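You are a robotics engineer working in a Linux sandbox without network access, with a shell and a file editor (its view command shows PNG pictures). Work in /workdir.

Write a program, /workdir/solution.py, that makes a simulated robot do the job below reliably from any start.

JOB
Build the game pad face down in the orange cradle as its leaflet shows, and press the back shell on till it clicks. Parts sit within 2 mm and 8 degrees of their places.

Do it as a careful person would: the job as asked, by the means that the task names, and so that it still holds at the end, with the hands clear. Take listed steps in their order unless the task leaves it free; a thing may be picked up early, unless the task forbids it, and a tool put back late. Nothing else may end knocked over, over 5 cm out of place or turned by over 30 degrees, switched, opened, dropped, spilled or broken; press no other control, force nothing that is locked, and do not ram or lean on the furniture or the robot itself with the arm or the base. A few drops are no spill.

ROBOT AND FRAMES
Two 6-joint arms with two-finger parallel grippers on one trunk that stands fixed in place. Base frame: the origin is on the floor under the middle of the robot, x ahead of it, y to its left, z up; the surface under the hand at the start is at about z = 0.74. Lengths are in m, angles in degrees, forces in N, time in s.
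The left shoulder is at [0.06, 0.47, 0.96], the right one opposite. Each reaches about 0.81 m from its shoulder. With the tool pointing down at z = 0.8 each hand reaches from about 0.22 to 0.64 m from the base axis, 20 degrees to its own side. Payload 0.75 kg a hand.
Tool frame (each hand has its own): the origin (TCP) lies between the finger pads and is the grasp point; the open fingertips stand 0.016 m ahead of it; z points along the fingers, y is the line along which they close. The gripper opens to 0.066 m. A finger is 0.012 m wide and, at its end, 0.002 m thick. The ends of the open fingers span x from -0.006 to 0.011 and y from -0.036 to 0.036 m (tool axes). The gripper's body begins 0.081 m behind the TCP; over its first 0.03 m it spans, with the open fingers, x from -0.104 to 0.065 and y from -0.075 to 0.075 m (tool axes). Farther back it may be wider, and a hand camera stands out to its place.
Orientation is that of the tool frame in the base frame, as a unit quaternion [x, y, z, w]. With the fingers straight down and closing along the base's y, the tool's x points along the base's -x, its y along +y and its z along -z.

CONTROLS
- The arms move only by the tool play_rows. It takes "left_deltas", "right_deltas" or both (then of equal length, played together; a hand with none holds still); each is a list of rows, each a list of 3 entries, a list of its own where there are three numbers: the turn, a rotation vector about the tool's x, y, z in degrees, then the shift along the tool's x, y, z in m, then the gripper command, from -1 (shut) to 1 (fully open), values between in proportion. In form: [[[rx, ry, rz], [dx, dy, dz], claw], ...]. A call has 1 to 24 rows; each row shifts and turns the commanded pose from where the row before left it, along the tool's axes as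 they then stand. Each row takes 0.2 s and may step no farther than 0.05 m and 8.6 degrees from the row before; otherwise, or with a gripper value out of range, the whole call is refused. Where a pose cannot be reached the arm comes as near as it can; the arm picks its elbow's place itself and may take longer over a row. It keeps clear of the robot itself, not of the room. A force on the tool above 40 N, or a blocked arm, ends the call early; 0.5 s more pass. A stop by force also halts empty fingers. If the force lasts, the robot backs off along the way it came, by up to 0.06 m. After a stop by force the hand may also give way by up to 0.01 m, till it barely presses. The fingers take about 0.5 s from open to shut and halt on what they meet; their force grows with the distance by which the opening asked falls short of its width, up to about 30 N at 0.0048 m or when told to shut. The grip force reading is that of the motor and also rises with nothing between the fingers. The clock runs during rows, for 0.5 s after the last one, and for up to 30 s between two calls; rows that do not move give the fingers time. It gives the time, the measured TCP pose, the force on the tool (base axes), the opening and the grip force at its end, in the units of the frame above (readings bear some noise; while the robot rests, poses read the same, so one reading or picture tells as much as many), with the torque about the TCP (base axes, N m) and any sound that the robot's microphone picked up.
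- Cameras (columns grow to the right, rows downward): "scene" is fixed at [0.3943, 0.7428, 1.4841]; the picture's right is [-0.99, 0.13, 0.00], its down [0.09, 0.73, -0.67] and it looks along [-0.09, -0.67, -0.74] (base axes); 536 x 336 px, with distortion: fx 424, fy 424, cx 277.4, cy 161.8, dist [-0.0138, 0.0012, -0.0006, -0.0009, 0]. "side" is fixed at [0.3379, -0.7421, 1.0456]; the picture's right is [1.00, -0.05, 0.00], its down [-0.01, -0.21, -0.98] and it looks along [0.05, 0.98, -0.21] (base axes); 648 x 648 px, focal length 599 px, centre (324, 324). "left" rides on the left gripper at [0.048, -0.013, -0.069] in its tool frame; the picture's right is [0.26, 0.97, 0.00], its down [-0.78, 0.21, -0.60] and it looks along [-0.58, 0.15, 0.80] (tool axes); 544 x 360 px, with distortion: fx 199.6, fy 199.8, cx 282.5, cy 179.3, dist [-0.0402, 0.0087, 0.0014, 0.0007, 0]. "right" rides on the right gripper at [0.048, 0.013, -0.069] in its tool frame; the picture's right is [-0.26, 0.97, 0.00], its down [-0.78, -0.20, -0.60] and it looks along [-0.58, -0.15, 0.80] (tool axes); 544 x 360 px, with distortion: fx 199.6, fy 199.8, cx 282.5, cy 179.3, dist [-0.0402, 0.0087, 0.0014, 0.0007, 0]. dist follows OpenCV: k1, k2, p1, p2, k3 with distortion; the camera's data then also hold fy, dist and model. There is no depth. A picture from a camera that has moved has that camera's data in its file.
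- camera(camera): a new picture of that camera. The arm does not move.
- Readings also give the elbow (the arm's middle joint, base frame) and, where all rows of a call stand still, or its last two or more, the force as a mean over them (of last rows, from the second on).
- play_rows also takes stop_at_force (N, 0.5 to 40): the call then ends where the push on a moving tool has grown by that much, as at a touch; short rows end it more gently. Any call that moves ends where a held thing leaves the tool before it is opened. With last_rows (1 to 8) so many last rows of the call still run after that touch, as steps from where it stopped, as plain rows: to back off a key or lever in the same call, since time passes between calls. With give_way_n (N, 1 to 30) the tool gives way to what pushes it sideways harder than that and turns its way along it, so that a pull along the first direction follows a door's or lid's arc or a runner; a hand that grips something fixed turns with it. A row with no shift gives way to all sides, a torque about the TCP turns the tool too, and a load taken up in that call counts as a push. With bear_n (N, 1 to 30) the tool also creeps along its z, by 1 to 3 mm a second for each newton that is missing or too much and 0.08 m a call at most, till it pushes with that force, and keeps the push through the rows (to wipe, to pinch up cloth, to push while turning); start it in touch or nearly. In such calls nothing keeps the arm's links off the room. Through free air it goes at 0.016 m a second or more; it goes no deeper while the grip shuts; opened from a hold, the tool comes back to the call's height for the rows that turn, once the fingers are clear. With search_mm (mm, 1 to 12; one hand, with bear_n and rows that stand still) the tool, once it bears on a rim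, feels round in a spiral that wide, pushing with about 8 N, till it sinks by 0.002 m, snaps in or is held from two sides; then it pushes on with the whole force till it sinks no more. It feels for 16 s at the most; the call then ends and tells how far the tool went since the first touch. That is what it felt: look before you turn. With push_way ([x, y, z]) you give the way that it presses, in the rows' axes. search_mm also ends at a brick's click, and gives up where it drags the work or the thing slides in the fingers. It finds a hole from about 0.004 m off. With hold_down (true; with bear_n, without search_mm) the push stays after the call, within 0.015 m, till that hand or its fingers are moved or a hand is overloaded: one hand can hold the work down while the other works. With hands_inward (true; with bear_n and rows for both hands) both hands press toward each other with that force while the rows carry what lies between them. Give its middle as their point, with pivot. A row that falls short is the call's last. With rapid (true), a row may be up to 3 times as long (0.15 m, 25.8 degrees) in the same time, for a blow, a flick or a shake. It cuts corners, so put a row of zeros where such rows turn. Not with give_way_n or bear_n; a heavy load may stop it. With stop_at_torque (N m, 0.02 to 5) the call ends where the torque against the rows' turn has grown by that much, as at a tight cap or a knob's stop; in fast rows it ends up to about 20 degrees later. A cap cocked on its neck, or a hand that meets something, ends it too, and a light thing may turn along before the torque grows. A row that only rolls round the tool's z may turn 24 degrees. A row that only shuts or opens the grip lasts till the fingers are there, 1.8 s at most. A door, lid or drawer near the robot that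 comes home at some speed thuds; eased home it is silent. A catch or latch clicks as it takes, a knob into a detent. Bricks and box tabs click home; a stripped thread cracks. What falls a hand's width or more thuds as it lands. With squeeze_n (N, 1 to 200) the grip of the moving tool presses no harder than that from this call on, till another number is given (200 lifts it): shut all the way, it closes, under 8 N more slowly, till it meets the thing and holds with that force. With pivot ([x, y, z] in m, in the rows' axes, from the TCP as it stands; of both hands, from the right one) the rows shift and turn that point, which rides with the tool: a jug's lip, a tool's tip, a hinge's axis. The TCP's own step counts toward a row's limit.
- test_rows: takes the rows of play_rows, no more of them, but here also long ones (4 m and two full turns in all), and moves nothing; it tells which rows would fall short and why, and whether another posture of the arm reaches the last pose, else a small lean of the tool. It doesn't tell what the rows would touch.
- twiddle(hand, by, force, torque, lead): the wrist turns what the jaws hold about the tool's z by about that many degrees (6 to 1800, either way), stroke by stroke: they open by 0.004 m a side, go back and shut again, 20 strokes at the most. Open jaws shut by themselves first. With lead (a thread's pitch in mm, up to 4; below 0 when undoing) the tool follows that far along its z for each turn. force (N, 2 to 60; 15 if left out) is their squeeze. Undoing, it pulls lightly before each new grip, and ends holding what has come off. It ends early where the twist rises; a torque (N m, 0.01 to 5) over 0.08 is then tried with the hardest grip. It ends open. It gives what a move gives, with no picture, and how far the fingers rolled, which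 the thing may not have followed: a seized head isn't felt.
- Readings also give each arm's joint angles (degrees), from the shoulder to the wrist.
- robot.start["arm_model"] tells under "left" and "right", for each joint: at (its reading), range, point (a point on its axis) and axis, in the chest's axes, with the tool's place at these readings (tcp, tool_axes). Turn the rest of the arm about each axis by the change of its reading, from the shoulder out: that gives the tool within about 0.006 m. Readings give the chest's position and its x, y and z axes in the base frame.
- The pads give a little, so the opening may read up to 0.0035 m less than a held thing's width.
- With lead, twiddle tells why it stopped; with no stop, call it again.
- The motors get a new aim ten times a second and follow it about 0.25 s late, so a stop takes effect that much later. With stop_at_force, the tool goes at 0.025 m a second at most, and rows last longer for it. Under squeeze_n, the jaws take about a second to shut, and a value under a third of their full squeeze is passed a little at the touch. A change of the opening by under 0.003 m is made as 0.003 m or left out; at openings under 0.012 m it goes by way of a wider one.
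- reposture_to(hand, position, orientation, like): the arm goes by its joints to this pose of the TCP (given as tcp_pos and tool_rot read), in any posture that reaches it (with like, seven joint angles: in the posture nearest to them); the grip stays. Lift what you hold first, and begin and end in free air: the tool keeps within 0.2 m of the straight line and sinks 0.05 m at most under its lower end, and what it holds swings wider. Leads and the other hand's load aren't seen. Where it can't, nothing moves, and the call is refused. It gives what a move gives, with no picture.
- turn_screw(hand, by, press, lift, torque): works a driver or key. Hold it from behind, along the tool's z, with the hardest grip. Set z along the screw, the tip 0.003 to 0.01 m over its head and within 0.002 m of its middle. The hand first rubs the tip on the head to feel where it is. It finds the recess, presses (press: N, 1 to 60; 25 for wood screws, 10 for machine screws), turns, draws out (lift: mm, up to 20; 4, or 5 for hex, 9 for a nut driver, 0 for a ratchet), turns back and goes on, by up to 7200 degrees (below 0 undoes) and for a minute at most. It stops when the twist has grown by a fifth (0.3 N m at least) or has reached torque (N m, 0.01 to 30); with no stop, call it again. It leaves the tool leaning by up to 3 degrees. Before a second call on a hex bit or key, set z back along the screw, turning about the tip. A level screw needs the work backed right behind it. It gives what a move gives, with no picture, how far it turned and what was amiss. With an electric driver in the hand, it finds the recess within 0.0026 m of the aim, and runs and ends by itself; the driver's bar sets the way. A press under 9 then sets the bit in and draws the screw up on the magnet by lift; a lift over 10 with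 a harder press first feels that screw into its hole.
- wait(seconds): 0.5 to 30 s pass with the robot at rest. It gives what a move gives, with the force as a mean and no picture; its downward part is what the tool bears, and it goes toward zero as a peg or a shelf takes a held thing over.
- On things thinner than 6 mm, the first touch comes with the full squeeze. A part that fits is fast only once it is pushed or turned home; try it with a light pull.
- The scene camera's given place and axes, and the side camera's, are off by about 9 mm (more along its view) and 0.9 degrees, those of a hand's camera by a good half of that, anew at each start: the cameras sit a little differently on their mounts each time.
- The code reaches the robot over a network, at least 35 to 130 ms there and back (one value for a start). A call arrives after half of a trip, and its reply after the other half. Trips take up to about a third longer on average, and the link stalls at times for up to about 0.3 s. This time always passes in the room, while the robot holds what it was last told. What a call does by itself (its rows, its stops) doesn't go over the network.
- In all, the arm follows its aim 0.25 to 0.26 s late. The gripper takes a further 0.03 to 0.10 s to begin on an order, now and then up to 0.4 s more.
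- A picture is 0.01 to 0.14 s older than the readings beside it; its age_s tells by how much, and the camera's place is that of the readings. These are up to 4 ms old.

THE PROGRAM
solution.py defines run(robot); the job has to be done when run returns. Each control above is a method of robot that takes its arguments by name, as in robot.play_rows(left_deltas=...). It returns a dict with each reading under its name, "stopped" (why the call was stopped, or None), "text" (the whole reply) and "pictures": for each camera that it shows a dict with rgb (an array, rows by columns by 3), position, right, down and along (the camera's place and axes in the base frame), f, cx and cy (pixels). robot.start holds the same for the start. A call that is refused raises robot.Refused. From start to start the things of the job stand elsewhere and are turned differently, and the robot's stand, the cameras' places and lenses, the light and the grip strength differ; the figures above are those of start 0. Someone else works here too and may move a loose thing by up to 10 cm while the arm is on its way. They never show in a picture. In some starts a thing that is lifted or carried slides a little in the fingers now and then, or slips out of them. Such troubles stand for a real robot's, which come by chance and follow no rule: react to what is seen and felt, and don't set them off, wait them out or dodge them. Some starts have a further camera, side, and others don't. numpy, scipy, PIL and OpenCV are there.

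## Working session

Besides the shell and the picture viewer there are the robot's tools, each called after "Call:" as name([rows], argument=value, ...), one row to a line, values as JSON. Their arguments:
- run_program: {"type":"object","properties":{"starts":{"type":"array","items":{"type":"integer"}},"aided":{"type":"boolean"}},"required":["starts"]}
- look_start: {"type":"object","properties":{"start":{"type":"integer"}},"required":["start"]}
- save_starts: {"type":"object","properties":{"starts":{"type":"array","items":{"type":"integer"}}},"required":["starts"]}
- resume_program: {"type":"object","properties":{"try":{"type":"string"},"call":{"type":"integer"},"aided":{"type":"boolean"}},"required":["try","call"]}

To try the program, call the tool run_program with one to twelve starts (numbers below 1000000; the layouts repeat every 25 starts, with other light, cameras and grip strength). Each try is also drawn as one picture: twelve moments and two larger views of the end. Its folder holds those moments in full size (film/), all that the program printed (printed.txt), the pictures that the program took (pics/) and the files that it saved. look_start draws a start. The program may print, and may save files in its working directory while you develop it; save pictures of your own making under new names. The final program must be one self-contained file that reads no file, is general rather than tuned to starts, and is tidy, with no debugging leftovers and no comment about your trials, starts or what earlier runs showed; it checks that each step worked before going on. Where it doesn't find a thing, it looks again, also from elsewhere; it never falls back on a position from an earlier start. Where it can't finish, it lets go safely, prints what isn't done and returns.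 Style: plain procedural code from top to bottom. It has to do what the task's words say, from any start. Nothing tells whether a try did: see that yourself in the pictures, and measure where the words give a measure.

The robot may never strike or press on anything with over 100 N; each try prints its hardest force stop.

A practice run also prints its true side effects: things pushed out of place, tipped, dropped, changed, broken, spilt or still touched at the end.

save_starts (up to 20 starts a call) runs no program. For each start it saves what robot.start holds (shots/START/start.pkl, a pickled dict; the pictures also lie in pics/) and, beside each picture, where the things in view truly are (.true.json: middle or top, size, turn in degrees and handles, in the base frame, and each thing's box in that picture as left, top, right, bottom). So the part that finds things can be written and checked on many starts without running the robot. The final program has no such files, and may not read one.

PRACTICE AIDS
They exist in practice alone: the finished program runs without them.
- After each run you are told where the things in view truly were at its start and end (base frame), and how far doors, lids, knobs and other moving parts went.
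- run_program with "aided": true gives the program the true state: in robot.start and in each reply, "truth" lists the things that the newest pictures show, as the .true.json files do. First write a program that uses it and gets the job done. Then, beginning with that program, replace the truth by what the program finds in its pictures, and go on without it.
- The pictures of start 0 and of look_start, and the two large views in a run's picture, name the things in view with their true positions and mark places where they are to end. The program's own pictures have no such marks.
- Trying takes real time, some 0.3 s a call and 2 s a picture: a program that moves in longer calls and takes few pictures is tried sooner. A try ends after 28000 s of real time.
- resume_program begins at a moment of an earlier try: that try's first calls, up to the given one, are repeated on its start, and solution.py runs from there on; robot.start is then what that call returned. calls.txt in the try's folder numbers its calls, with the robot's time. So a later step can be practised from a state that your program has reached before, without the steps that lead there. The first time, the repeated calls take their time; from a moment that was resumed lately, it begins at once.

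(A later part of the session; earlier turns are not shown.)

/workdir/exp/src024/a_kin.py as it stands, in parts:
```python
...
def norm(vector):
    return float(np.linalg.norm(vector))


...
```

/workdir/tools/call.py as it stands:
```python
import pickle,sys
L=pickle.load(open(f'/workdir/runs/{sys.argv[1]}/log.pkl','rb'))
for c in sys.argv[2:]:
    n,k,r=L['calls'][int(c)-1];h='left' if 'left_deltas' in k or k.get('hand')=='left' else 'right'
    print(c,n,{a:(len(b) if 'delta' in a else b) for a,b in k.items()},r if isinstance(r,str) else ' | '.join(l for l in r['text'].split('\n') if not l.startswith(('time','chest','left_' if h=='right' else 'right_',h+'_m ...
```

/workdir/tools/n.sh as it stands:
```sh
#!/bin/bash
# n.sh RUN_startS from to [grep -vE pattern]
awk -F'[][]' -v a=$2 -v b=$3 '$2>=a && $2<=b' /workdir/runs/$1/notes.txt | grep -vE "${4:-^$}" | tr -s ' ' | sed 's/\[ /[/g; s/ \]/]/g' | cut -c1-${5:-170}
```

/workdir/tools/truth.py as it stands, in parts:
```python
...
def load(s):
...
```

```bash
cd /workdir && export OMP_NUM_THREADS=1 OPENBLAS_NUM_THREADS=1; cat > tools/hist.py <<'E'
# hist.py RUN_startS name [from to]: changes of the true poses of things of that name
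import sys,pickle,numpy as np
L=pickle.load(open(f'/workdir/runs/{sys.argv[1]}/log.pkl','rb'));last=None
a,b=(int(sys.argv[3]),int(sys.argv[4])) if len(sys.argv)>3 else (0,1e9)
for i,(n,k,r) in enumerate(L['calls'],1):
    if isinstance(r,str) or not a<=i<=b: continue
    T=[(t['name'][:10],[round(x*1e3) for x in t['centre']],t['tilt']) for t in r.get('truth') or [] if any(s in t['name'] for s in sys.argv[2].replace('_',' ').split(','))]
    if T!=last: print(i,n,[t for t in T if not last or t not in last],len(T))
    last=T
E
python tools/hist.py 024_start207 pad_button,button_contact,board 255 400; bash tools/n.sh 024_start207 325 365 "xxx" 200
```

```text
255 play_rows [('pad button', [473, -111, 755], 0), ('pad button', [475, -148, 762], 180), ('pad button', [453, -110, 755], 0), ('pad button', [452, -131, 764], 0), ('button con', [359, -116, 742], 0), ('pad circui', [258, -282, 753], 0)] 6
256 play_rows [('pad button', [475, -148, 761], 180), ('pad button', [453, -130, 761], 1)] 6
257 play_rows [('pad button', [473, -110, 755], 0), ('pad button', [452, -130, 755], 0)] 6
280 play_rows [('pad button', [477, -147, 761], 180)] 6
281 play_rows [('pad button', [474, -110, 755], 0), ('pad button', [478, -147, 761], 180), ('pad button', [453, -130, 755], 0)] 6
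284 play_rows [('pad button', [479, -147, 761], 180)] 6
308 play_rows [('pad button', [478, -147, 761], 180)] 6
323 play_rows [('button con', [358, -116, 742], 0)] 6
324 play_rows [('button con', [359, -115, 755], 0)] 6
326 play_rows [('button con', [461, -121, 795], 4)] 6
327 play_rows [('button con', [462, -122, 787], 4)] 6
329 play_rows [('button con', [464, -119, 776], 0)] 6
330 camera [('button con', [464, -119, 775], 0)] 6
331 play_rows [('button con', [463, -122, 770], 0)] 6
332 play_rows [('button con', [464, -121, 770], 1)] 6
333 play_rows [('button con', [465, -119, 770], 1)] 6
334 play_rows [('pad button', [472, -110, 755], 0), ('pad button', [452, -111, 755], 0), ('pad button', [453, -131, 756], 4), ('button con', [461, -121, 769], 1)] 6
335 play_rows [('pad button', [477, -147, 761], 180), ('pad button', [453, -130, 755], 0), ('button con', [462, -121, 768], 1)] 6
336 play_rows [('pad button', [473, -110, 755], 0), ('pad button', [478, -147, 761], 180), ('pad button', [453, -111, 755], 0), ('pad button', [454, -130, 755], 0), ('button con', [464, -120, 765], 1)] 6
337 play_rows [('pad button', [453, -130, 755], 0), ('button con', [464, -120, 765], 0)] 6
349 play_rows [('pad circui', [258, -282, 765], 0)] 6
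351 play_rows [('pad circui', [416, -162, 809], 1)] 6
353 play_rows [('pad circui', [462, -163, 800], 0)] 6
354 play_rows [('pad circui', [463, -163, 787], 0)] 6
356 play_rows [('pad circui', [464, -164, 783], 0)] 6
357 play_rows [('pad circui', [463, -166, 783], 0)] 6
358 play_rows [('pad circui', [463, -165, 778], 0)] 6
359 play_rows [('button con', [463, -120, 765], 0), ('pad circui', [462, -166, 775], 0)] 6
360 play_rows [('pad button', [453, -110, 755], 0), ('button con', [464, -120, 765], 0), ('pad circui', [464, -165, 774], 0)] 6
361 play_rows [('pad button', [474, -110, 755], 0), ('pad button', [478, -147, 761], 179), ('pad button', [453, -111, 755], 0), ('pad button', [453, -131, 755], 0), ('button con', [463, -120, 765], 0), ('pad circui', [463, -166, 774], 1)] 6
362 play_rows [('pad button', [478, -147, 761], 180), ('pad circui', [464, -166, 774], 2)] 6
383 play_rows [('pad button', [472, -111, 755], 0), ('pad button', [477, -148, 761], 180), ('pad button', [453, -130, 755], 0), ('button con', [462, -121, 765], 0), ('pad circui', [463, -166, 774], 2)] 6
384 play_rows [('pad button', [473, -111, 755], 0), ('button con', [463, -120, 765], 0)] 6
385 play_rows [('pad button', [473, -110, 755], 0), ('pad button', [477, -147, 761], 180), ('pad button', [453, -110, 755], 0), ('pad circui', [463, -165, 774], 2)] 6
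392 play_rows [('pad button', [478, -147, 761], 180)] 6
393 play_rows [('pad button', [454, -110, 755], 0), ('pad button', [454, -130, 755], 0)] 6
394 play_rows [('pad button', [454, -129, 755], 0)] 6
395 play_rows [('pad circui', [463, -165, 774], 1)] 6
396 play_rows [('pad button', [477, -147, 761], 180), ('pad button', [453, -110, 755], 0), ('pad button', [453, -130, 755], 0)] 6
[325] track front shell s1.00 q0.64 n80 t0.02 d0.11 [0.17 -0.1 0.45 0.62 0.1 1.27]
[325] track button contact pad s0.64 q0.29 n374 t0.00 d0.11 [0.47 0.09 -0.34 -0.04 -0.2 -0.06]
[328] track front shell s0.93 q0.69 n904 t0.02 d0.15 [0.2 0.02 0.12 -0.3 0.06 -0.03]
[328] track button contact pad s0.73 q0.45 n396 t0.00 d0.11 [3.7 -0.07 0. -0. -0.01 -1.24]
[329] nudge [0.91 -0.51 3.81 -2.56 -6.49 2.19] miss [0.4 0.88 0.51]
[330] track front shell s0.85 q0.60 n834 t0.02 d0.14 [-0.14 0.01 -0.06 -0.05 -0.09 0.05]
[330] track button contact pad s0.68 q0.43 n371 t0.00 d0.11 [0.8 -0.1 -0.07 0.01 0.05 0.03]
[331] nudge [0.2 -0.14 1.29 -0.72 -1.78 0.67] miss [-0.25 -1.34 -1.35]
[332] nudge [0.21 -0.14 -0. -0.35 -0.15 0.05] miss [0.04 -0.46 -1.31]
[332] at gate [-0.16 0.22 0.11 -0.41 0. 6.32] TRUE [464, -121, 770] y90 t1
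[333] nudge [-0.07 0.47 -0.01 0.3 -0.49 -0.08] miss [1.71 1.21 3.35]
[333] lower [-0.61 -0.24 0.26 1.28 -1.66 5.57] [-2.7, -1.7, 4.9]
[334] rub [0.06 0.19 -0.22 -0.57 2.27 4.97] [2.0, 1.2, -1.6]
[335] rub [-0.15 -0.13 0.27 -0.68 2.16 4.58] [4.7, 3.8, -1.7]
[336] nudge [-0.09 0.82 -0.98 -0. 0.36 0.16] miss [0.19 -0.19 -0.54]
[336] lower [0.08 -0.02 0.03 -0.18 -0.18 1.04] [-3.7, -3.0, 0.8]
[338] nudge [0.07 -3.14 -0.37 0.09 3.52 -0.12] miss [1.61 1.95 1.52]
[341] track front shell s0.81 q0.48 n679 t0.05 d0.17 [-0.62 0.01 -0.32 0.14 -0.4 -0.25]
[341] track button contact pad s0.97 q0.63 n384 t0.01 d0.14 [0.05 -0.45 0.14 -0.02 -0.28 1.68]
[341] RESULT button contact pad True [0.03 -0.38 0.14 0.09 0.09 1.23] TRUE [464, -120, 765] y90 t0
[341] ===== circuit board t 445.90
[341] plan circuit board right (0, 11, 7, 90, 27.8) lean 10 tilt 0 cost 0.33 spot None q [35. 19. 131. 10. 39. 29.]
[344] recognise circuit board s0.85 q0.52 n689 t0.01 d0.14 [-15.13 0.23 0.06 -1.29 -3.28 3.37]
[344] recognise circuit board s0.85 q0.51 n691 t0.01 d0.14 [0.82 0.28 7.09 -0.32 -0.56 2.31]
[344] recognise circuit board s0.84 q0.52 n694 t0.01 d0.14 [0.69 0.23 0.08 -0.38 -0.51 2.32]
[344] recognise circuit board s0.37 q0.17 n303 t0.02 d0.14 [-18.29 6.54 1.36 3.34 0.99 -2.3]
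[344] recognise circuit board s0.84 q0.52 n694 t0.01 d0.14 [0.69 0.23 0.08 -0.38 -0.51 2.32]
[344] plan circuit board right (0, 11, 7, 90, 27.8) lean 10 tilt 1 cost 0.35 spot None q [36. 19. 131. 9. 38. 29.]
[345] nudge [1.52 3.59 1.68 0.21 -5.97 0.75] miss [-1. -0.71 -0.14]
[346] track circuit board s0.78 q0.33 n688 t0.00 d0.12 [-0.29 -0.1 0.02 -0.1 0.06 0.52]
[347] nudge [0.2 2.14 0.13 0.59 -2.25 -0.73] miss [-0.01 -0.16 0.1]
[348] closed 27.00 of 27.80 force 18.90 [0.3, 0.2, 2.1]
[349] nudge [-0. -2.19 -0.07 -0.47 2.24 0.61] miss [-0.58 -0.29 -0.01]
[350] track front shell none
[350] track front shell none
[350] track circuit board s0.79 q0.35 n650 t0.00 d0.11 [-0.24 -0.11 -0.55 -0.15 -0.27 -0.02]
[352] track front shell s0.73 q0.29 n126 t0.05 d0.17 [0.39 0.31 -0.3 -2.52 0.01 -0.41]
[352] track circuit board s0.92 q0.51 n751 t0.00 d0.11 [-0.35 0.03 -0.01 -0.01 -0.02 -0.05]
[353] nudge [-2.94 8.25 -13.81 -0.79 5.41 -1.93] miss [-1.13 0.81 0.42]
[354] nudge [-0.23 1.03 0.72 0.25 -2.01 -0.2] miss [-0.39 0.39 0.16]
[355] track front shell s0.99 q0.77 n578 t0.01 d0.14 [-0.22 -0.22 -0.09 1.79 -0.5 -0.2]
[355] track circuit board s0.88 q0.51 n715 t0.00 d0.11 [-0.05 -0.03 -0.01 -0. -0.07 -0.02]
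[356] nudge [-0.06 0.33 0.25 -0.28 -0.37 0.05] miss [1.14 1.24 0.56]
[357] nudge [-0. 0.11 -0.06 -0.12 0.43 0.04] miss [0.34 -0.41 0.43]
[357] at gate [-0.1 -0.11 -0.02 0.37 0.27 10.35] TRUE [463, -166, 783] y-90 t0
[358] nudge [0.04 0.42 0.39 0.07 -0.96 -0.1] miss [0.33 0.26 0.89]
[358] lower [0.11 0.13 -0. -0.29 0.29 5.28] [0.2, 1.3, 1.2]
[359] nudge [0.01 0.34 -0.02 -0.04 -0.15 0.01] miss [-0.63 -0.65 -0.03]
[359] lower [-0.11 -0.22 0.03 0.66 -0.65 2.26] [-4.0, -2.0, 0.8]
[360] nudge [-0.03 0.3 0.01 0.13 -0.52 -0.1] miss [0.5 -0.07 2.54]
[360] lower [0.11 0.01 -0.09 0.04 0.49 1.79] [-3.5, -2.3, 3.6]
[362] nudge [-0.16 -2.21 -1.8 -0.13 4. 0.29] miss [-0.11 0.46 0.86]
[365] track front shell s0.88 q0.54 n651 t0.00 d0.16 [-0.03 0.04 0.11 0.23 -0.07 0.81]
[365] track circuit board s0.82 q0.53 n466 t0.00 d0.15 [0.81 0.5 -0.05 0.34 0.59 0.39]
[365] RESULT circuit board True [0.75 0.51 -0.05 0.24 0.32 0.68] TRUE [464, -166, 774] y-90 t2
[365] ===== back shell t 474.80
[365] plan back shell right (0, 0, 9, 0, 58) lean -10 tilt 0 cost 0.48 spot None q [40. 27. 116. -12. 43. 135.]
```

```bash
cd /workdir && export OMP_NUM_THREADS=1 OPENBLAS_NUM_THREADS=1; python tools/hist.py 024_start207 pad_button,front_shell 205 258 | cut -c1-200; bash tools/n.sh 024_start207 222 261 "xxx" 200 | grep -v "track"
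```

```text
205 play_rows [('front shel', [463, -165, 763], 0), ('pad button', [473, -110, 755], 0), ('pad button', [472, -130, 764], 3), ('pad button', [311, -389, 747], 0), ('pad button', [583, -205, 747], 0)] 
206 play_rows [('pad button', [473, -130, 761], 2)] 5
207 play_rows [('pad button', [473, -130, 755], 0)] 5
221 play_rows [('pad button', [311, -389, 748], 0)] 5
222 play_rows [('pad button', [310, -389, 760], 0)] 5
224 play_rows [('pad button', [452, -111, 789], 1)] 5
226 play_rows [('pad button', [453, -109, 775], 1)] 5
228 play_rows [('pad button', [454, -109, 770], 1)] 5
229 play_rows [('pad button', [453, -110, 770], 1)] 5
230 play_rows [('pad button', [453, -109, 766], 1)] 5
231 play_rows [('pad button', [453, -110, 763], 1)] 5
232 play_rows [('pad button', [452, -110, 761], 1)] 5
233 play_rows [('pad button', [476, -148, 761], 180), ('pad button', [453, -110, 755], 0)] 5
246 play_rows [('pad button', [584, -205, 748], 0)] 5
247 play_rows [('pad button', [585, -205, 760], 0)] 5
249 play_rows [('pad button', [451, -129, 788], 1)] 5
251 play_rows [('pad button', [452, -129, 773], 0)] 5
253 play_rows [('pad button', [453, -129, 769], 0)] 5
254 play_rows [('pad button', [476, -147, 761], 180), ('pad button', [453, -109, 755], 0), ('pad button', [454, -129, 766], 1)] 5
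255 play_rows [('pad button', [473, -111, 755], 0), ('pad button', [475, -148, 762], 180), ('pad button', [453, -110, 755], 0), ('pad button', [452, -131, 764], 0)] 5
256 play_rows [('pad button', [475, -148, 761], 180), ('pad button', [453, -130, 761], 1)] 5
257 play_rows [('pad button', [473, -110, 755], 0), ('pad button', [452, -130, 755], 0)] 5
[222] nudge [-0. -2.27 -0.06 0.36 2.32 -0.47] miss [-0.31 -0.94 0.14]
[226] nudge [-0.13 0.62 1.63 0.19 -3.29 0.14] miss [0.29 1.34 0.99]
[228] nudge [-0.23 -0.08 1.16 0.38 -1.5 0.11] miss [1.29 0.72 0.45]
[229] nudge [0.03 -0.26 0.6 0.02 -0.31 0.15] miss [0.19 -0.23 -0.41]
[229] at gate [0.23 0.11 0.08 -0.2 0.16 14.99] TRUE [453, -110, 770] y-54 t1
[230] nudge [-0.04 0.33 0.37 0.14 -0.89 0.11] miss [-0.08 0.55 1.11]
[230] lower [-0.04 -0.08 -0.05 0.44 -0.43 11.01] [0.6, 0.3, 1.9]
[231] nudge [-0.01 0.23 0.17 -0.12 -0.39 0.04] miss [-0.1 0.36 0.39]
[231] lower [-0.04 -0.08 -0.04 0.34 -0.26 8.4] [-0.5, -0.7, -0.3]
[232] nudge [0. 0.14 0.08 -0.11 -0.19 0.03] miss [-0.33 0.04 0.11]
[232] lower [0.07 -0.1 -0.04 0.37 0.15 6.91] [-2.4, -2.2, 0.3]
[234] nudge [0.2 -2.49 -1.25 0.18 3.73 -0.35] miss [1.05 1.59 2.07]
[237] RESULT white button True [-0.15 -0.08 0.42 -0.08 0.04 0.53] TRUE [453, -110, 755] y-69 t0
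[237] ===== purple button t 315.90
[237] plan purple button right (0, 0, 13.4, 0, 15) lean -10 tilt 0 cost 0.38 spot None q [24. 55. 59. 7. 59. -41.]
[239] recognise purple button s0.96 q0.59 n86 t0.01 d0.14 [0.13 0.05 -3.88 0.01 0.17 0.23]
[239] recognise purple button s0.96 q0.59 n86 t0.01 d0.14 [0.13 0.05 -3.88 0.01 0.17 0.23]
[239] plan purple button right (0, 0, 13.4, 0, 15) lean -10 tilt 0 cost 0.28 spot None q [24. 54. 60. 7. 58. -38.]
[242] plan purple button right (0, 0, 13.4, 0, 15) lean -10 tilt 0 cost 0.20 spot None q [24. 55. 59. 7. 58. -41.]
[243] nudge [0.32 3.99 -2.01 0.34 -1.64 -2.81] miss [0.09 0.49 -0.12]
[245] nudge [0.11 1.41 -0.74 -0.08 -0.5 -1.57] miss [0.79 0.11 -0.09]
[246] closed 13.80 of 15.00 force 33.00 [-6.1, -2.8, 0.3]
[247] nudge [-0. -1.19 -0.08 -0.09 1.26 0.19] miss [1.19 0.47 -0.11]
[251] nudge [-0.26 1.49 0.44 0.49 -2.22 -0.94] miss [-0.65 0.33 0.36]
[253] nudge [-0.06 0.14 0.76 0.17 -1.5 -0.25] miss [-0.27 0.31 -0.57]
[253] at gate [0.01 0.02 0.2 -0.14 0.48 14.83] TRUE [453, -129, 769] y45 t0
[254] nudge [-0.03 0.51 0.12 0.06 -0.66 0.04] miss [1.11 0.57 2.11]
[254] lower [0.17 -0.4 -0.21 1.26 0.04 12.] [-0.2, 0.1, 3.5]
[255] rub [-0.03 -0.15 -0.03 -1.37 -0.86 10.56] [3.7, 2.0, -1.1]
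[256] nudge [0.06 0.66 -0.62 0.05 0.1 0.01] miss [0.34 -0.45 -0.41]
[256] lower [-0.03 -0.15 -0.03 0.07 -0.52 7.15] [-4.0, -3.0, 1.0]
[258] nudge [-0.24 -3.43 -0.04 -0.45 3.45 0.52] miss [1.99 -0.61 0.02]
[261] RESULT purple button True [0.4 0.11 -0.37 0.03 -0.22 -0.37] TRUE [452, -130, 755] y47 t0
[261] ===== menu contact pad t 343.40
[261] plan menu contact pad right (0, 6.5, 1, 90, 36) lean 10 tilt 18 cost 1.57 spot None q [51. 31. 112. 35. 34. 23.]
```

```bash
cd /workdir && export OMP_NUM_THREADS=1 OPENBLAS_NUM_THREADS=1; bash tools/n.sh 024_start207 211 229 "xxx" 200; python tools/call.py 024_start207 231 232 233 234 | cut -c1-400; python tools/see.py 024_start207 v/a.png 3 460 227:white_button:rm90 227:white_button:m90 237:white_button:rm90
```

```text
[211] track front shell s0.96 q0.70 n1012 t0.02 d0.15 [-0.3 -0. -0.04 0.44 -0.62 0.03]
[211] track teal button s1.00 q0.80 n61 t0.01 d0.15 [-0.85 0.61 1.21 0.44 1.1 1.3]
[211] RESULT teal button True [-0.03 0.13 0.16 0.06 0.05 -0.48] TRUE [473, -130, 755] y-123 t0
[211] ===== white button t 285.10
[211] plan white button right (0, 0, 13.4, 0, 15) lean 10 tilt 0 cost 0.84 spot None q [20. 19. 133. -7. 38. -21.]
[213] recognise white button s0.82 q0.31 n71 t0.03 d0.18 [0.09 0.1 -4.94 0.59 -0.06 0.61]
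[213] recognise white button s0.82 q0.31 n71 t0.03 d0.18 [0.09 0.1 -4.94 0.59 -0.06 0.61]
[213] plan white button right (0, 0, 13.4, 0, 15) lean 10 tilt 0 cost 0.63 spot None q [20. 18. 133. -8. 38. -22.]
[216] track white button s1.00 q0.35 n63 t0.02 d0.15 [0.03 0.02 8.69 0.66 0.54 0.49]
[216] plan white button right (0, 0, 13.4, 0, 15) lean 10 tilt 0 cost 0.46 spot None q [20. 18. 133. -8. 38. -22.]
[217] nudge [-0.37 4.48 1.74 -0.79 -6.48 0.25] miss [-0.93 -1.28 -0.29]
[218] track white button s1.00 q0.91 n89 t0.02 d0.12 [-0.36 -0.09 -2.26 -0.1 0.89 3.52]
[219] nudge [-0.18 1.76 0.21 0.09 -2.15 0.98] miss [-1.04 -0.16 -0.24]
[220] nudge [-0.16 0.02 -0.17 0.23 0.06 -0.11] miss [-0.16 0.4 0.47]
[221] closed 13.80 of 15.00 force 33.00 [-0.8, -0.8, 3.4]
[222] nudge [-0. -2.27 -0.06 0.36 2.32 -0.47] miss [-0.31 -0.94 0.14]
[223] track front shell s1.00 q0.78 n117 t0.01 d0.32 [-0.02 -0.04 -0.35 -0.37 0.03 0.18]
[223] track white button s1.00 q0.94 n32 t0.01 d0.11 [1.41 -0.22 0.42 -0.1 0.67 2.43]
[225] track front shell s0.93 q0.60 n954 t0.02 d0.14 [0.42 0.13 0.07 -0.06 -0.04 -0.44]
[225] track white button s0.91 q0.86 n31 t0.01 d0.11 [3.77 0.58 0.04 -0.19 0.81 1.17]
[226] nudge [-0.13 0.62 1.63 0.19 -3.29 0.14] miss [0.29 1.34 0.99]
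[227] track front shell s0.92 q0.59 n954 t0.02 d0.13 [0.23 0.16 -0.05 -0.34 0.03 -0.22]
[227] track white button s0.94 q0.86 n34 t0.01 d0.11 [3.46 1.33 1.02 -0.28 0.68 0.81]
[228] nudge [-0.23 -0.08 1.16 0.38 -1.5 0.11] miss [1.29 0.72 0.45]
[229] nudge [0.03 -0.26 0.6 0.02 -0.31 0.15] miss [0.19 -0.23 -0.41]
[229] at gate [0.23 0.11 0.08 -0.2 0.16 14.99] TRUE [453, -110, 770] y-54 t1
231 play_rows {'right_deltas': 2} right_tcp_pos: [0.4494, -0.1043, 0.7822] | right_contact_force: [-0.5, -0.7, -0.3] | right_gripper_width: 0.0138 | right_joint angles: [45.2, 51.4, 0.0, 62.2, -5.7, 70.1, -54.8] | right joints allow a turn about the tool's z of: [230.0, -120.0]
232 play_rows {'right_deltas': 1} right_tcp_pos: [0.4492, -0.1046, 0.7807] | right_contact_force: [-2.4, -2.2, 0.3] | right_gripper_width: 0.0138 | right_joint angles: [45.2, 51.5, 0.0, 62.2, -5.7, 70.1, -54.8] | right joints allow a turn about the tool's z of: [230.0, -120.0]
233 play_rows {'right_deltas': 1, 'squeeze_n': 200} right_tcp_pos: [0.4502, -0.1049, 0.7814] | right_contact_force: [-1.2, -1.6, 1.7] | right_mean force: [-2.02, -2.05, 0.95] | right_gripper_width: 0.0177 | right_joint angles: [45.1, 51.5, 0.0, 62.1, -5.7, 70.1, -54.8] | right joints allow a turn about the tool's z of: [230.0, -120.0]
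234 play_rows {'right_deltas': 5} right_tcp_pos: [0.4504, -0.1013, 0.8134] | right_contact_force: [1.7, 2.1, -1.8] | right_gripper_width: 0.0177 | right_joint angles: [45.2, 48.8, 0.0, 60.8, -5.3, 73.6, -55.5] | right joints allow a turn about the tool's z of: [230.0, -120.0]
```

View /workdir/v/a.png

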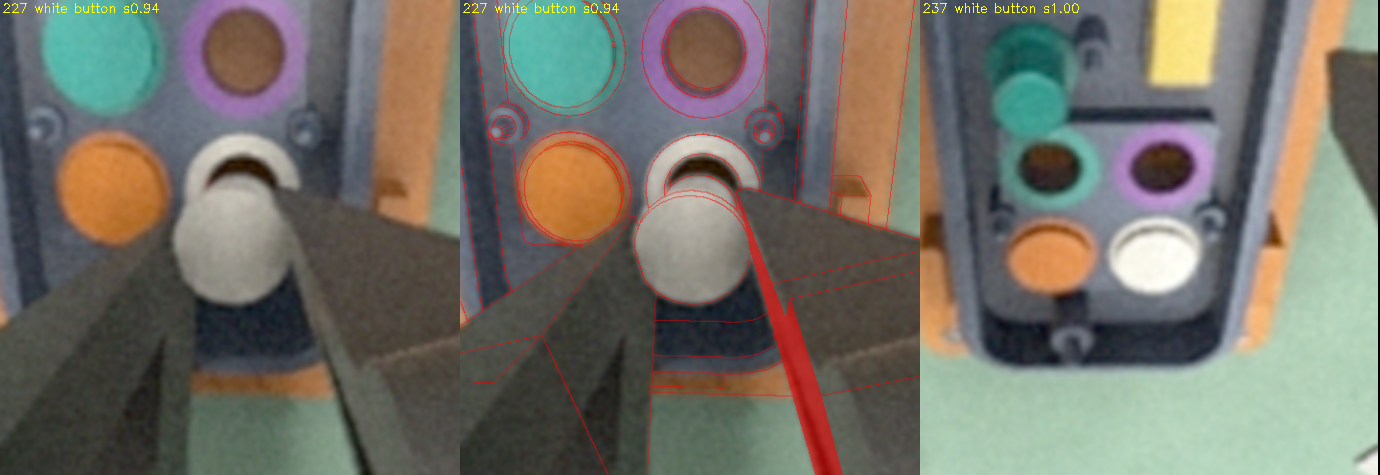

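```bash
cd /workdir && export OMP_NUM_THREADS=1 OPENBLAS_NUM_THREADS=1; cat > tools/jumps.py <<'E'
import sys,pickle,glob,numpy as np
for f in sorted(sum([glob.glob(f'/workdir/runs/{r}_*/log.pkl') for r in sys.argv[1:]],[])):
    L=pickle.load(open(f,'rb'));prev=None;out=[]
    for i,(n,k,r) in enumerate(L['calls'],1):
        if isinstance(r,str) or not r.get('truth'): continue
        T=[t for t in r['truth'] if t['name'] in('pad button','menu key','direction key')]
        if prev and len(T)==len(prev)==7:
            for a,b in zip(prev,T):
                if abs(a['centre'][2]-.755)<.0007 and a['tilt']<3 and np.linalg.norm(np.subtract(a['centre'],b['centre']))>.0022 and any(t['name']=='front shell' and abs(t['centre'][0]-a['centre'][0])<.015 and abs(t['centre'][1]-a['centre'][1])<.06 for t in r['truth']):
                    out.append((i,a['name'],(np.subtract(b['centre'],a['centre'])*1e3).round().tolist(),b['tilt']))
        prev=T
    if out: print(f.split('/')[3],out)
E
python tools/jumps.py 019 020 021 024 | cut -c1-400
```

```text
019_start1 [(223, 'direction key', [-2.0, 1.0, 0.0], 0)]
019_start10 [(382, 'direction key', [-1.0, 2.0, 0.0], 0)]
019_start5 [(203, 'menu key', [-2.0, 1.0, 0.0], 0), (227, 'pad button', [2.0, -1.0, 0.0], 0)]
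019_start9 [(416, 'pad button', [0.0, 0.0, 3.0], 3), (416, 'pad button', [-1.0, 0.0, 3.0], 3), (416, 'pad button', [-1.0, 0.0, 2.0], 3)]
020_start114 [(237, 'pad button', [1.0, 2.0, 0.0], 0)]
020_start118 [(227, 'pad button', [1.0, 0.0, 10.0], 14)]
020_start120 [(262, 'pad button', [2.0, -1.0, 0.0], 0)]
020_start123 [(380, 'pad button', [-1.0, 0.0, 3.0], 4), (380, 'pad button', [-1.0, 0.0, 3.0], 4), (380, 'menu key', [-1.0, 0.0, 2.0], 4), (380, 'menu key', [-1.0, 0.0, 2.0], 4), (382, 'pad button', [-1.0, 0.0, 2.0], 3), (382, 'pad button', [-1.0, -1.0, 2.0], 3)]
021_start100 [(175, 'direction key', [-2.0, -1.0, 0.0], 0), (175, 'menu key', [-2.0, -1.0, 0.0], 0), (200, 'pad button', [-1.0, 0.0, 2.0], 1)]
021_start103 [(234, 'pad button', [-1.0, 2.0, 0.0], 0)]
021_start104 [(261, 'pad button', [2.0, 1.0, 0.0], 0)]
021_start108 [(244, 'pad button', [-2.0, -1.0, 0.0], 0)]
021_start121 [(240, 'pad button', [2.0, 1.0, 0.0], 0)]
021_start124 [(333, 'pad button', [-2.0, 0.0, 1.0], 2)]
024_start206 [(225, 'pad button', [-2.0, -1.0, 0.0], 0)]
024_start207 [(233, 'pad button', [3.0, -18.0, 6.0], 180), (383, 'pad button', [-2.0, -1.0, 0.0], 0)]
024_start209 [(262, 'direction key', [-2.0, 1.0, 0.0], 0), (262, 'menu key', [-2.0, 1.0, 0.0], 0), (358, 'direction key', [2.0, -1.0, 0.0], 0)]
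024_start212 [(362, 'pad button', [-2.0, 1.0, 0.0], 0)]
024_start219 [(283, 'pad button', [-2.0, -1.0, 0.0], 0)]
```

```bash
cd /workdir && export OMP_NUM_THREADS=1 OPENBLAS_NUM_THREADS=1; python tools/hist.py 020_start118 pad_button,front_shell 222 234 | cut -c1-260;  bash tools/n.sh 020_start118 222 234 "track" 160; python - <<'E'
import pickle
L=pickle.load(open('/workdir/runs/024_start207/log.pkl','rb'))
for c in (232,233):
    r=L['calls'][c-1][2];print(r['text'][-700:]);print([t for t in r['truth'] if t['name'] in('pad button','front shell')][:3])
E
```

```text
222 play_rows [('front shel', [463, -15, 763], 0), ('pad button', [472, 40, 755], 0), ('pad button', [473, 20, 755], 0), ('pad button', [453, 40, 755], 0), ('pad button', [452, 20, 771], 1)] 5
223 play_rows [('pad button', [452, 20, 770], 1)] 5
224 play_rows [('pad button', [453, 20, 766], 1)] 5
225 play_rows [('pad button', [472, 39, 755], 0), ('pad button', [472, 20, 755], 0), ('pad button', [452, 20, 764], 1)] 5
226 play_rows [('front shel', [462, -15, 763], 0), ('pad button', [453, 39, 755], 0), ('pad button', [452, 20, 762], 1)] 5
227 play_rows [('front shel', [463, -15, 763], 0), ('pad button', [473, 40, 755], 0), ('pad button', [473, 20, 765], 14), ('pad button', [453, 40, 755], 0), ('pad button', [453, 20, 755], 0)] 5
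228 play_rows [('pad button', [473, 21, 755], 0)] 5
[222] nudge [0.03 0.8 -0.53 -0.14 0.29 0.21] miss [-0.72 -0.78 1.09]
[223] nudge [0.02 0.29 -0.33 -0.11 -0.07 0.15] miss [-0.33 -0.15 -0.3]
[223] at gate [0.04 -0.17 0.1 0.25 0.32 15.1] TRUE [452, 20, 770] y-9 t1
[224] nudge [0.05 0.53 0.02 -0.27 -0.59 0.28] miss [0.77 -0.27 1.2]
[224] lower [-0.1 0.23 0.09 -0.83 -0.15 11.1] [-2.7, -2.7, 1.3]
[225] nudge [0.01 0.33 -0.1 0.22 -0.1 0.03] miss [-0.41 -0.37 1.2]
[225] lower [0.01 -0.02 -0.03 0.18 0.54 9.3] [-1.3, -2.0, 1.2]
[226] nudge [-0.01 0.42 -0.23 -0.02 -0.2 -0.03] miss [-0.46 -0.58 1.3]
[226] lower [0.19 -0.16 -0.02 0.14 0.78 7.61] [-4.2, -5.8, 1.6]
[228] nudge [0.06 -3.84 1.73 0.05 2.11 -0.06] miss [0.13 -1.21 0.07]
[231] RESULT purple button True [-0.07 -0.09 -0.03 0.05 0.08 -0.58] TRUE [453, 20, 755] y-11 t0
[231] ===== menu contact pad t 331.40
[231] plan menu contact pad left (0, 6.5, 1, 90, 36) lean 27 cost 6.18 spot [0.37 0.01] q [-61. 38. 93. -5. 55. -38.]
[234] recognise menu contact pad s0.87 q0.63 n405 t0.00 d0.14 [5.88 0.25 0.11 -0.54 -0.09 -0.]
[234] recognise menu contact pad s0.87 q0.63 n404 t0.00 d0.14 [5.89 -2.02 -6.53 -0.3 0.44 -0.15]
[234] recognise menu contact pad s0.54 q0.42 n255 t0.00 d0.14 [-5.92 -0.2 0.17 0.42 0.03 0.12]
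[234] recognise menu contact pad s0.55 q0.43 n256 t0.00 d0.14 [-0.04 0.05 0.07 -0.11 -0.07 0.11]
[234] plan menu contact pad left (0, 6.5, 1, 90, 36) lean 27 cost 5.77 spot [0.37 0.01] q [-61. 37. 95. -4. 52. -39.]
3]
left_contact_force: [2.4, -0.4, 0.4]
left_moment: [-0.01, -0.02, 0.05]
left_gripper_width: 0.066
left_gripper_force: 0.1
left_joint angles: [10.1, -23.1, 0.0, 126.2, 1.0, 75.1, 13.4]
left_elbow: [-0.0019, 0.4809, 1.2591]
right_tcp_pos: [0.4492, -0.1046, 0.7807]
right_tool_rot: [0.776, -0.628, 0.043, 0.037]
right_contact_force: [-2.4, -2.2, 0.3]
right_moment: [-0.04, -0.03, -0.01]
right_gripper_width: 0.0138
right_gripper_force: 33.0
right_joint angles: [45.2, 51.5, 0.0, 62.2, -5.7, 70.1, -54.8]
right_elbow: [0.252, -0.277, 1.1]
right joints allow a turn about the tool's z of: [230.0, -120.0]
chest position: [-0.0, -0.0, 0.96]
chest axes: [[1.0, 0.0, 0.0], [0.0, 1.0, 0.0], [0.0, 0.0, 1.0]]
[{'name': 'front shell', 'centre': [0.463, -0.165, 0.763], 'size': [0.168, 0.058, 0.023], 'yaw': -90.0, 'tilt': 0, 'foot_top_z': [0.751, 0.774]}, {'name': 'pad button', 'centre': [0.473, -0.11, 0.755], 'size': [0.015, 0.015, 0.015], 'yaw': 100.0, 'tilt': 0, 'foot_top_z': [0.747, 0.762]}, {'name': 'pad button', 'centre': [0.473, -0.13, 0.755], 'size': [0.015, 0.015, 0.015], 'yaw': -123.0, 'tilt': 0, 'foot_top_z': [0.747, 0.762]}]
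0.6]
left_moment: [0.02, -0.08, 0.06]
left_gripper_width: 0.066
left_gripper_force: 0.0
left_joint angles: [10.1, -23.1, 0.0, 126.2, 1.0, 75.1, 13.4]
left_elbow: [-0.0019, 0.4809, 1.2591]
right_tcp_pos: [0.4502, -0.1049, 0.7814]
right_tool_rot: [0.776, -0.628, 0.043, 0.036]
right_contact_force: [-1.2, -1.6, 1.7]
right_mean force: [-2.02, -2.05, 0.95]
right_moment: [-0.06, 0.05, 0.03]
right_gripper_width: 0.0177
right_gripper_force: 0.0
right_joint angles: [45.1, 51.5, 0.0, 62.1, -5.7, 70.1, -54.8]
right_elbow: [0.252, -0.277, 1.1]
right joints allow a turn about the tool's z of: [230.0, -120.0]
chest position: [-0.0, -0.0, 0.96]
chest axes: [[1.0, 0.0, 0.0], [0.0, 1.0, 0.0], [0.0, 0.0, 1.0]]
[{'name': 'front shell', 'centre': [0.463, -0.165, 0.763], 'size': [0.168, 0.058, 0.023], 'yaw': -90.0, 'tilt': 0, 'foot_top_z': [0.751, 0.774]}, {'name': 'pad button', 'centre': [0.473, -0.11, 0.755], 'size': [0.015, 0.015, 0.015], 'yaw': 94.0, 'tilt': 0, 'foot_top_z': [0.747, 0.762]}, {'name': 'pad button', 'centre': [0.476, -0.148, 0.761], 'size': [0.015, 0.015, 0.015], 'yaw': 106.0, 'tilt': 180, 'foot_top_z': [0.754, 0.769]}]
```

```bash
cd /workdir && export OMP_NUM_THREADS=1 OPENBLAS_NUM_THREADS=1; bash tools/n.sh 024_start201 26 42 "nudge" 170; bash tools/n.sh 024_start201 390 425 "nudge" 170; for s in 210 212 214 215 219; do grep -B2 "RESULT back" runs/024_start$s/notes.txt | tr -s ' ' | cut -c1-150; done
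```

```text
[27] track cradle s0.97 q0.62 n266 t0.01 d0.14 [0.65 -0.06 -0.03 0.23 -1.7 -0.14]
[27] track front shell s0.90 q0.62 n1072 t0.01 d0.09 [0.02 0.02 -0.01 0.01 -0.02 -0.04]
[30] track cradle s0.73 q0.20 n165 t0.00 d0.12 [0.33 0.44 -0.23 -4.76 0.27 0.51]
[30] track front shell s0.88 q0.62 n1049 t0.02 d0.09 [0.11 0.01 0.01 0.01 0.02 0.01]
[31] at gate [0.16 0.19 0.04 -1.05 0.45 9.71] TRUE [464, -68, 772] y-90 t1
[32] lower [-0.11 -0.07 -0.08 -0.34 -0.08 4.29] [-2.8, -1.3, 3.8]
[33] lower [0.13 0.16 -0.13 -0.53 0.32 3.46] [-0.4, -0.5, 4.5]
[38] track cradle s0.86 q0.61 n449 t0.00 d0.17 [-0.04 -0. 0.05 5.98 -1.03 -0.19]
[38] track front shell s0.93 q0.67 n1113 t0.02 d0.16 [0.42 -2.07 -0.24 3.78 -0.96 2.86]
[38] RESULT front shell False [0.32 -1.89 -0.27 2.92 -1.06 3.] TRUE [462, -69, 766] y-90 t2
[40] track cradle s0.94 q0.63 n629 t0.00 d0.17 [-0.66 -0.09 0.12 -0.46 -0.52 -0.41]
[40] track front shell s0.93 q0.65 n1099 t0.02 d0.16 [-0.41 -2.13 -0.36 3.86 -0.73 2.98]
[40] track front shell s0.94 q0.65 n1111 t0.02 d0.16 [-0.39 -2.14 -0.36 3.86 -0.72 -0.22]
[40] RESULT front shell False [-0.38 -2.16 -0.38 3.25 -0.81 3.16] TRUE [462, -69, 766] y-90 t2
[40] plan front shell right (0, 0, 9, 0, 58) lean 10 tilt 2 cost 0.40 spot None q [42. 52. 63. 7. 61. 129.]
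[42] track front shell s0.93 q0.67 n1115 t0.01 d0.13 [0.45 0.22 0.01 -0.72 0.14 0.43]
[42] plan front shell right (0, 0, 9, 0, 58) lean 10 tilt 2 cost 0.13 spot None q [42. 52. 63. 7. 60. 129.]
[392] track front shell none
[392] track front shell none
[392] track back shell s1.00 q0.82 n497 t0.01 d0.09 [0.01 0. 0.02 -0.1 0.02 -0.07]
[394] at gate [-0.12 -0.11 -0.25 0.14 -0.4 6.26] TRUE [463, -62, 782] y90 t0
[395] lower [-0.13 -0.1 -0.1 0.39 -0.5 1.39] [-2.0, -1.4, 0.6]
[400] track cradle s0.77 q0.36 n418 t0.00 d0.23 [-0.42 0.43 0.04 -0.1 -0.39 -0.7]
[400] track back shell s0.96 q0.69 n464 t0.01 d0.21 [4.58 -0.47 0.17 -1.71 2.59 5.81]
[400] RESULT back shell False [4.04 -0.59 0.27 -0.65 0.52 4.15] TRUE [463, -62, 775] y90 t1
[402] track cradle s0.85 q0.45 n400 t0.00 d0.23 [-0.06 -0. -0.08 0.33 0.15 0.38]
[402] track back shell s0.93 q0.80 n398 t0.01 d0.21 [0.02 -0.46 0.13 -0.72 -0.31 1.26]
[402] RESULT back shell True [0.03 -0.46 0.12 -0.18 0.04 0.69] TRUE [463, -62, 775] y90 t1
[405] track back shell s0.95 q0.59 n367 t0.01 d0.13 [0.2 -0.29 -0.13 -1.8 -0.23 1.33]
[407] PRESS 0 12 [-6.1, -5.4, 14.3] [0.45 0.57 16.54]
[408] PRESS 0 18 [-8.8, -8.6, 18.8] [0.33 0.7 16.47]
[409] PRESS 0 24 [-8.7, -9.5, 25.6] [0.11 0.9 16.38]
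[410] PRESS 0 30 [-14.2, -14.6, 30.9] [-0.12 1.11 16.4]
[411] PRESS 0 30 [-16.7, -15.1, 32.1] [-0.46 1.13 16.32]
[415] track back shell s1.00 q0.68 n334 t0.01 d0.11 [-0.97 0.54 0.27 2.19 -1.06 -1.26]
[417] PRESS -0.04 12 [-3.6, -4.6, 15.9] [-41.18 2.47 16.97]
[418] PRESS -0.04 18 [-7.7, -8.2, 18.8] [-41.28 2.78 16.9]
[419] TEXT play_rows heard: snap
[419] PRESS -0.04 24 [-9.6, -8.9, 25.6] [-42.95 4.37 16.32]
[422] real 684.30 cpu 62.30
[421] track cradle s0.90 q0.47 n469 t0.00 d0.23 [ 0.39 -0.02 -0.17 -0.1 -0.01 0.02]
[421] track back shell s0.83 q0.77 n309 t0.02 d0.21 [ 2.26 0.35 -0.43 -1.7 1.96 4.57]
[421] RESULT back shell False [ 1.83 0.27 -0.34 -0.2 0.13 2.27] TRUE [463, 35, 775] y90 t0
[423] track cradle s0.91 q0.40 n422 t0.00 d0.23 [-0.06 0.08 -0.03 -0.13 0.4 0.12]
[423] track back shell s0.93 q0.75 n469 t0.02 d0.21 [-0.38 -0.16 -0.27 0.17 -0.2 1.36]
[423] RESULT back shell True [-0.36 -0.16 -0.25 0. 0.01 0.92] TRUE [463, 35, 775] y90 t0
[388] track cradle s0.92 q0.55 n402 t0.00 d0.23 [ 0.23 -0.12 0.04 -0.61 -0.29 -0.13]
[388] track back shell s0.97 q0.82 n395 t0.01 d0.20 [ 3.41 0.34 -0.12 -2.66 3.83 6.14]
[388] RESULT back shell False [ 3.12 0.38 -0.16 -0.22 0.56 3.11] TRUE [463, 35, 775] y-90 t0
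[390] track cradle s0.96 q0.65 n541 t0.00 d0.23 [-0.47 -0.13 0.07 0.05 0.07 -0.14]
[390] track back shell s0.97 q0.77 n566 t0.02 d0.21 [-0.03 0. 0.2 0.74 -0.68 0.78]
[390] RESULT back shell True [-0.02 -0. 0.19 0.21 -0.08 0.23] TRUE [463, 35, 775] y-90 t0
[428] track cradle s0.82 q0.38 n450 t0.00 d0.23 [-0.25 0.3 0.12 -0.13 -0.23 -0.76]
[428] track back shell s0.96 q0.73 n453 t0.02 d0.21 [ 3.54 -0.32 0.37 0.93 0.97 3.79]
[428] RESULT back shell False [ 3.33 -0.33 0.36 0.03 0.11 2.38] TRUE [463, -64, 775] y90 t0
[430] track cradle s0.93 q0.54 n437 t0.00 d0.23 [ 0.18 -0.33 -0.07 0.38 0.63 0.06]
[430] track back shell s0.90 q0.82 n379 t0.02 d0.21 [-0.05 -0.15 0.13 0.37 -0.17 0.95]
[430] RESULT back shell True [-0.05 -0.15 0.12 0.18 -0.06 0.77] TRUE [463, -64, 775] y90 t0
[465] track cradle s0.86 q0.41 n491 t0.00 d0.24 [-0.13 0.7 0.18 -0.67 -0.05 0.74]
[465] track back shell s0.91 q0.66 n433 t0.02 d0.21 [ 5.27 -0.63 0.19 2.1 2.03 6.37]
[465] RESULT back shell False [ 4.94 -0.59 0.17 0.15 0.26 3.82] TRUE [512, -15, 775] y-90 t0
[467] track cradle s0.96 q0.62 n509 t0.00 d0.23 [-0.17 0.05 0.04 -0.61 0. -0.5 ]
[467] track back shell s1.00 q0.77 n508 t0.02 d0.21 [-0.42 0.37 0.12 -0.06 -1.68 0.82]
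[467] RESULT back shell True [-0.36 0.32 0.08 0.13 -0.42 -0.17] TRUE [512, -15, 775] y-90 t0
[427] track cradle s0.88 q0.39 n467 t0.00 d0.23 [-0.63 0.46 0.3 -0.15 -0.12 -0.25]
[427] track back shell s0.96 q0.71 n462 t0.01 d0.21 [ 5.97 -0.14 0.21 1.66 2.62 7.22]
[427] RESULT back shell False [ 5.6 -0.2 0.22 0.01 0.43 4.51] TRUE [512, -114, 775] y90 t0
[429] track cradle s0.84 q0.43 n382 t0.01 d0.23 [-0.09 0.03 -0.11 0.03 0.43 0.47]
[429] track back shell s0.95 q0.74 n471 t0.01 d0.21 [ 0.28 -0.18 -0.02 0.55 -1.12 -0.14]
[429] RESULT back shell True [ 0.32 -0.2 -0.02 0.32 -0.46 -0.44] TRUE [512, -114, 775] y90 t0
```

```bash
cd /workdir && export OMP_NUM_THREADS=1 OPENBLAS_NUM_THREADS=1; python tools/see.py 024_start219 v/a.png 3 520 427:back_shell:r 427:back_shell:p 427:back_shell:f; python tools/see.py 024_start201 v/b.png 3 520 30 30:cradle:p 30:cradle:f; cat > tools/vs.py <<'E'
import cv2,numpy as np,sys
I=[cv2.imread(f) for f in sys.argv[2:]];w=max(i.shape[1] for i in I)
cv2.imwrite(sys.argv[1],np.vstack([np.pad(i,((0,0),(0,w-i.shape[1]),(0,0))) for i in I]))
E
python tools/vs.py v/a.png v/a.png v/b.png
```

```text
(no output)
```

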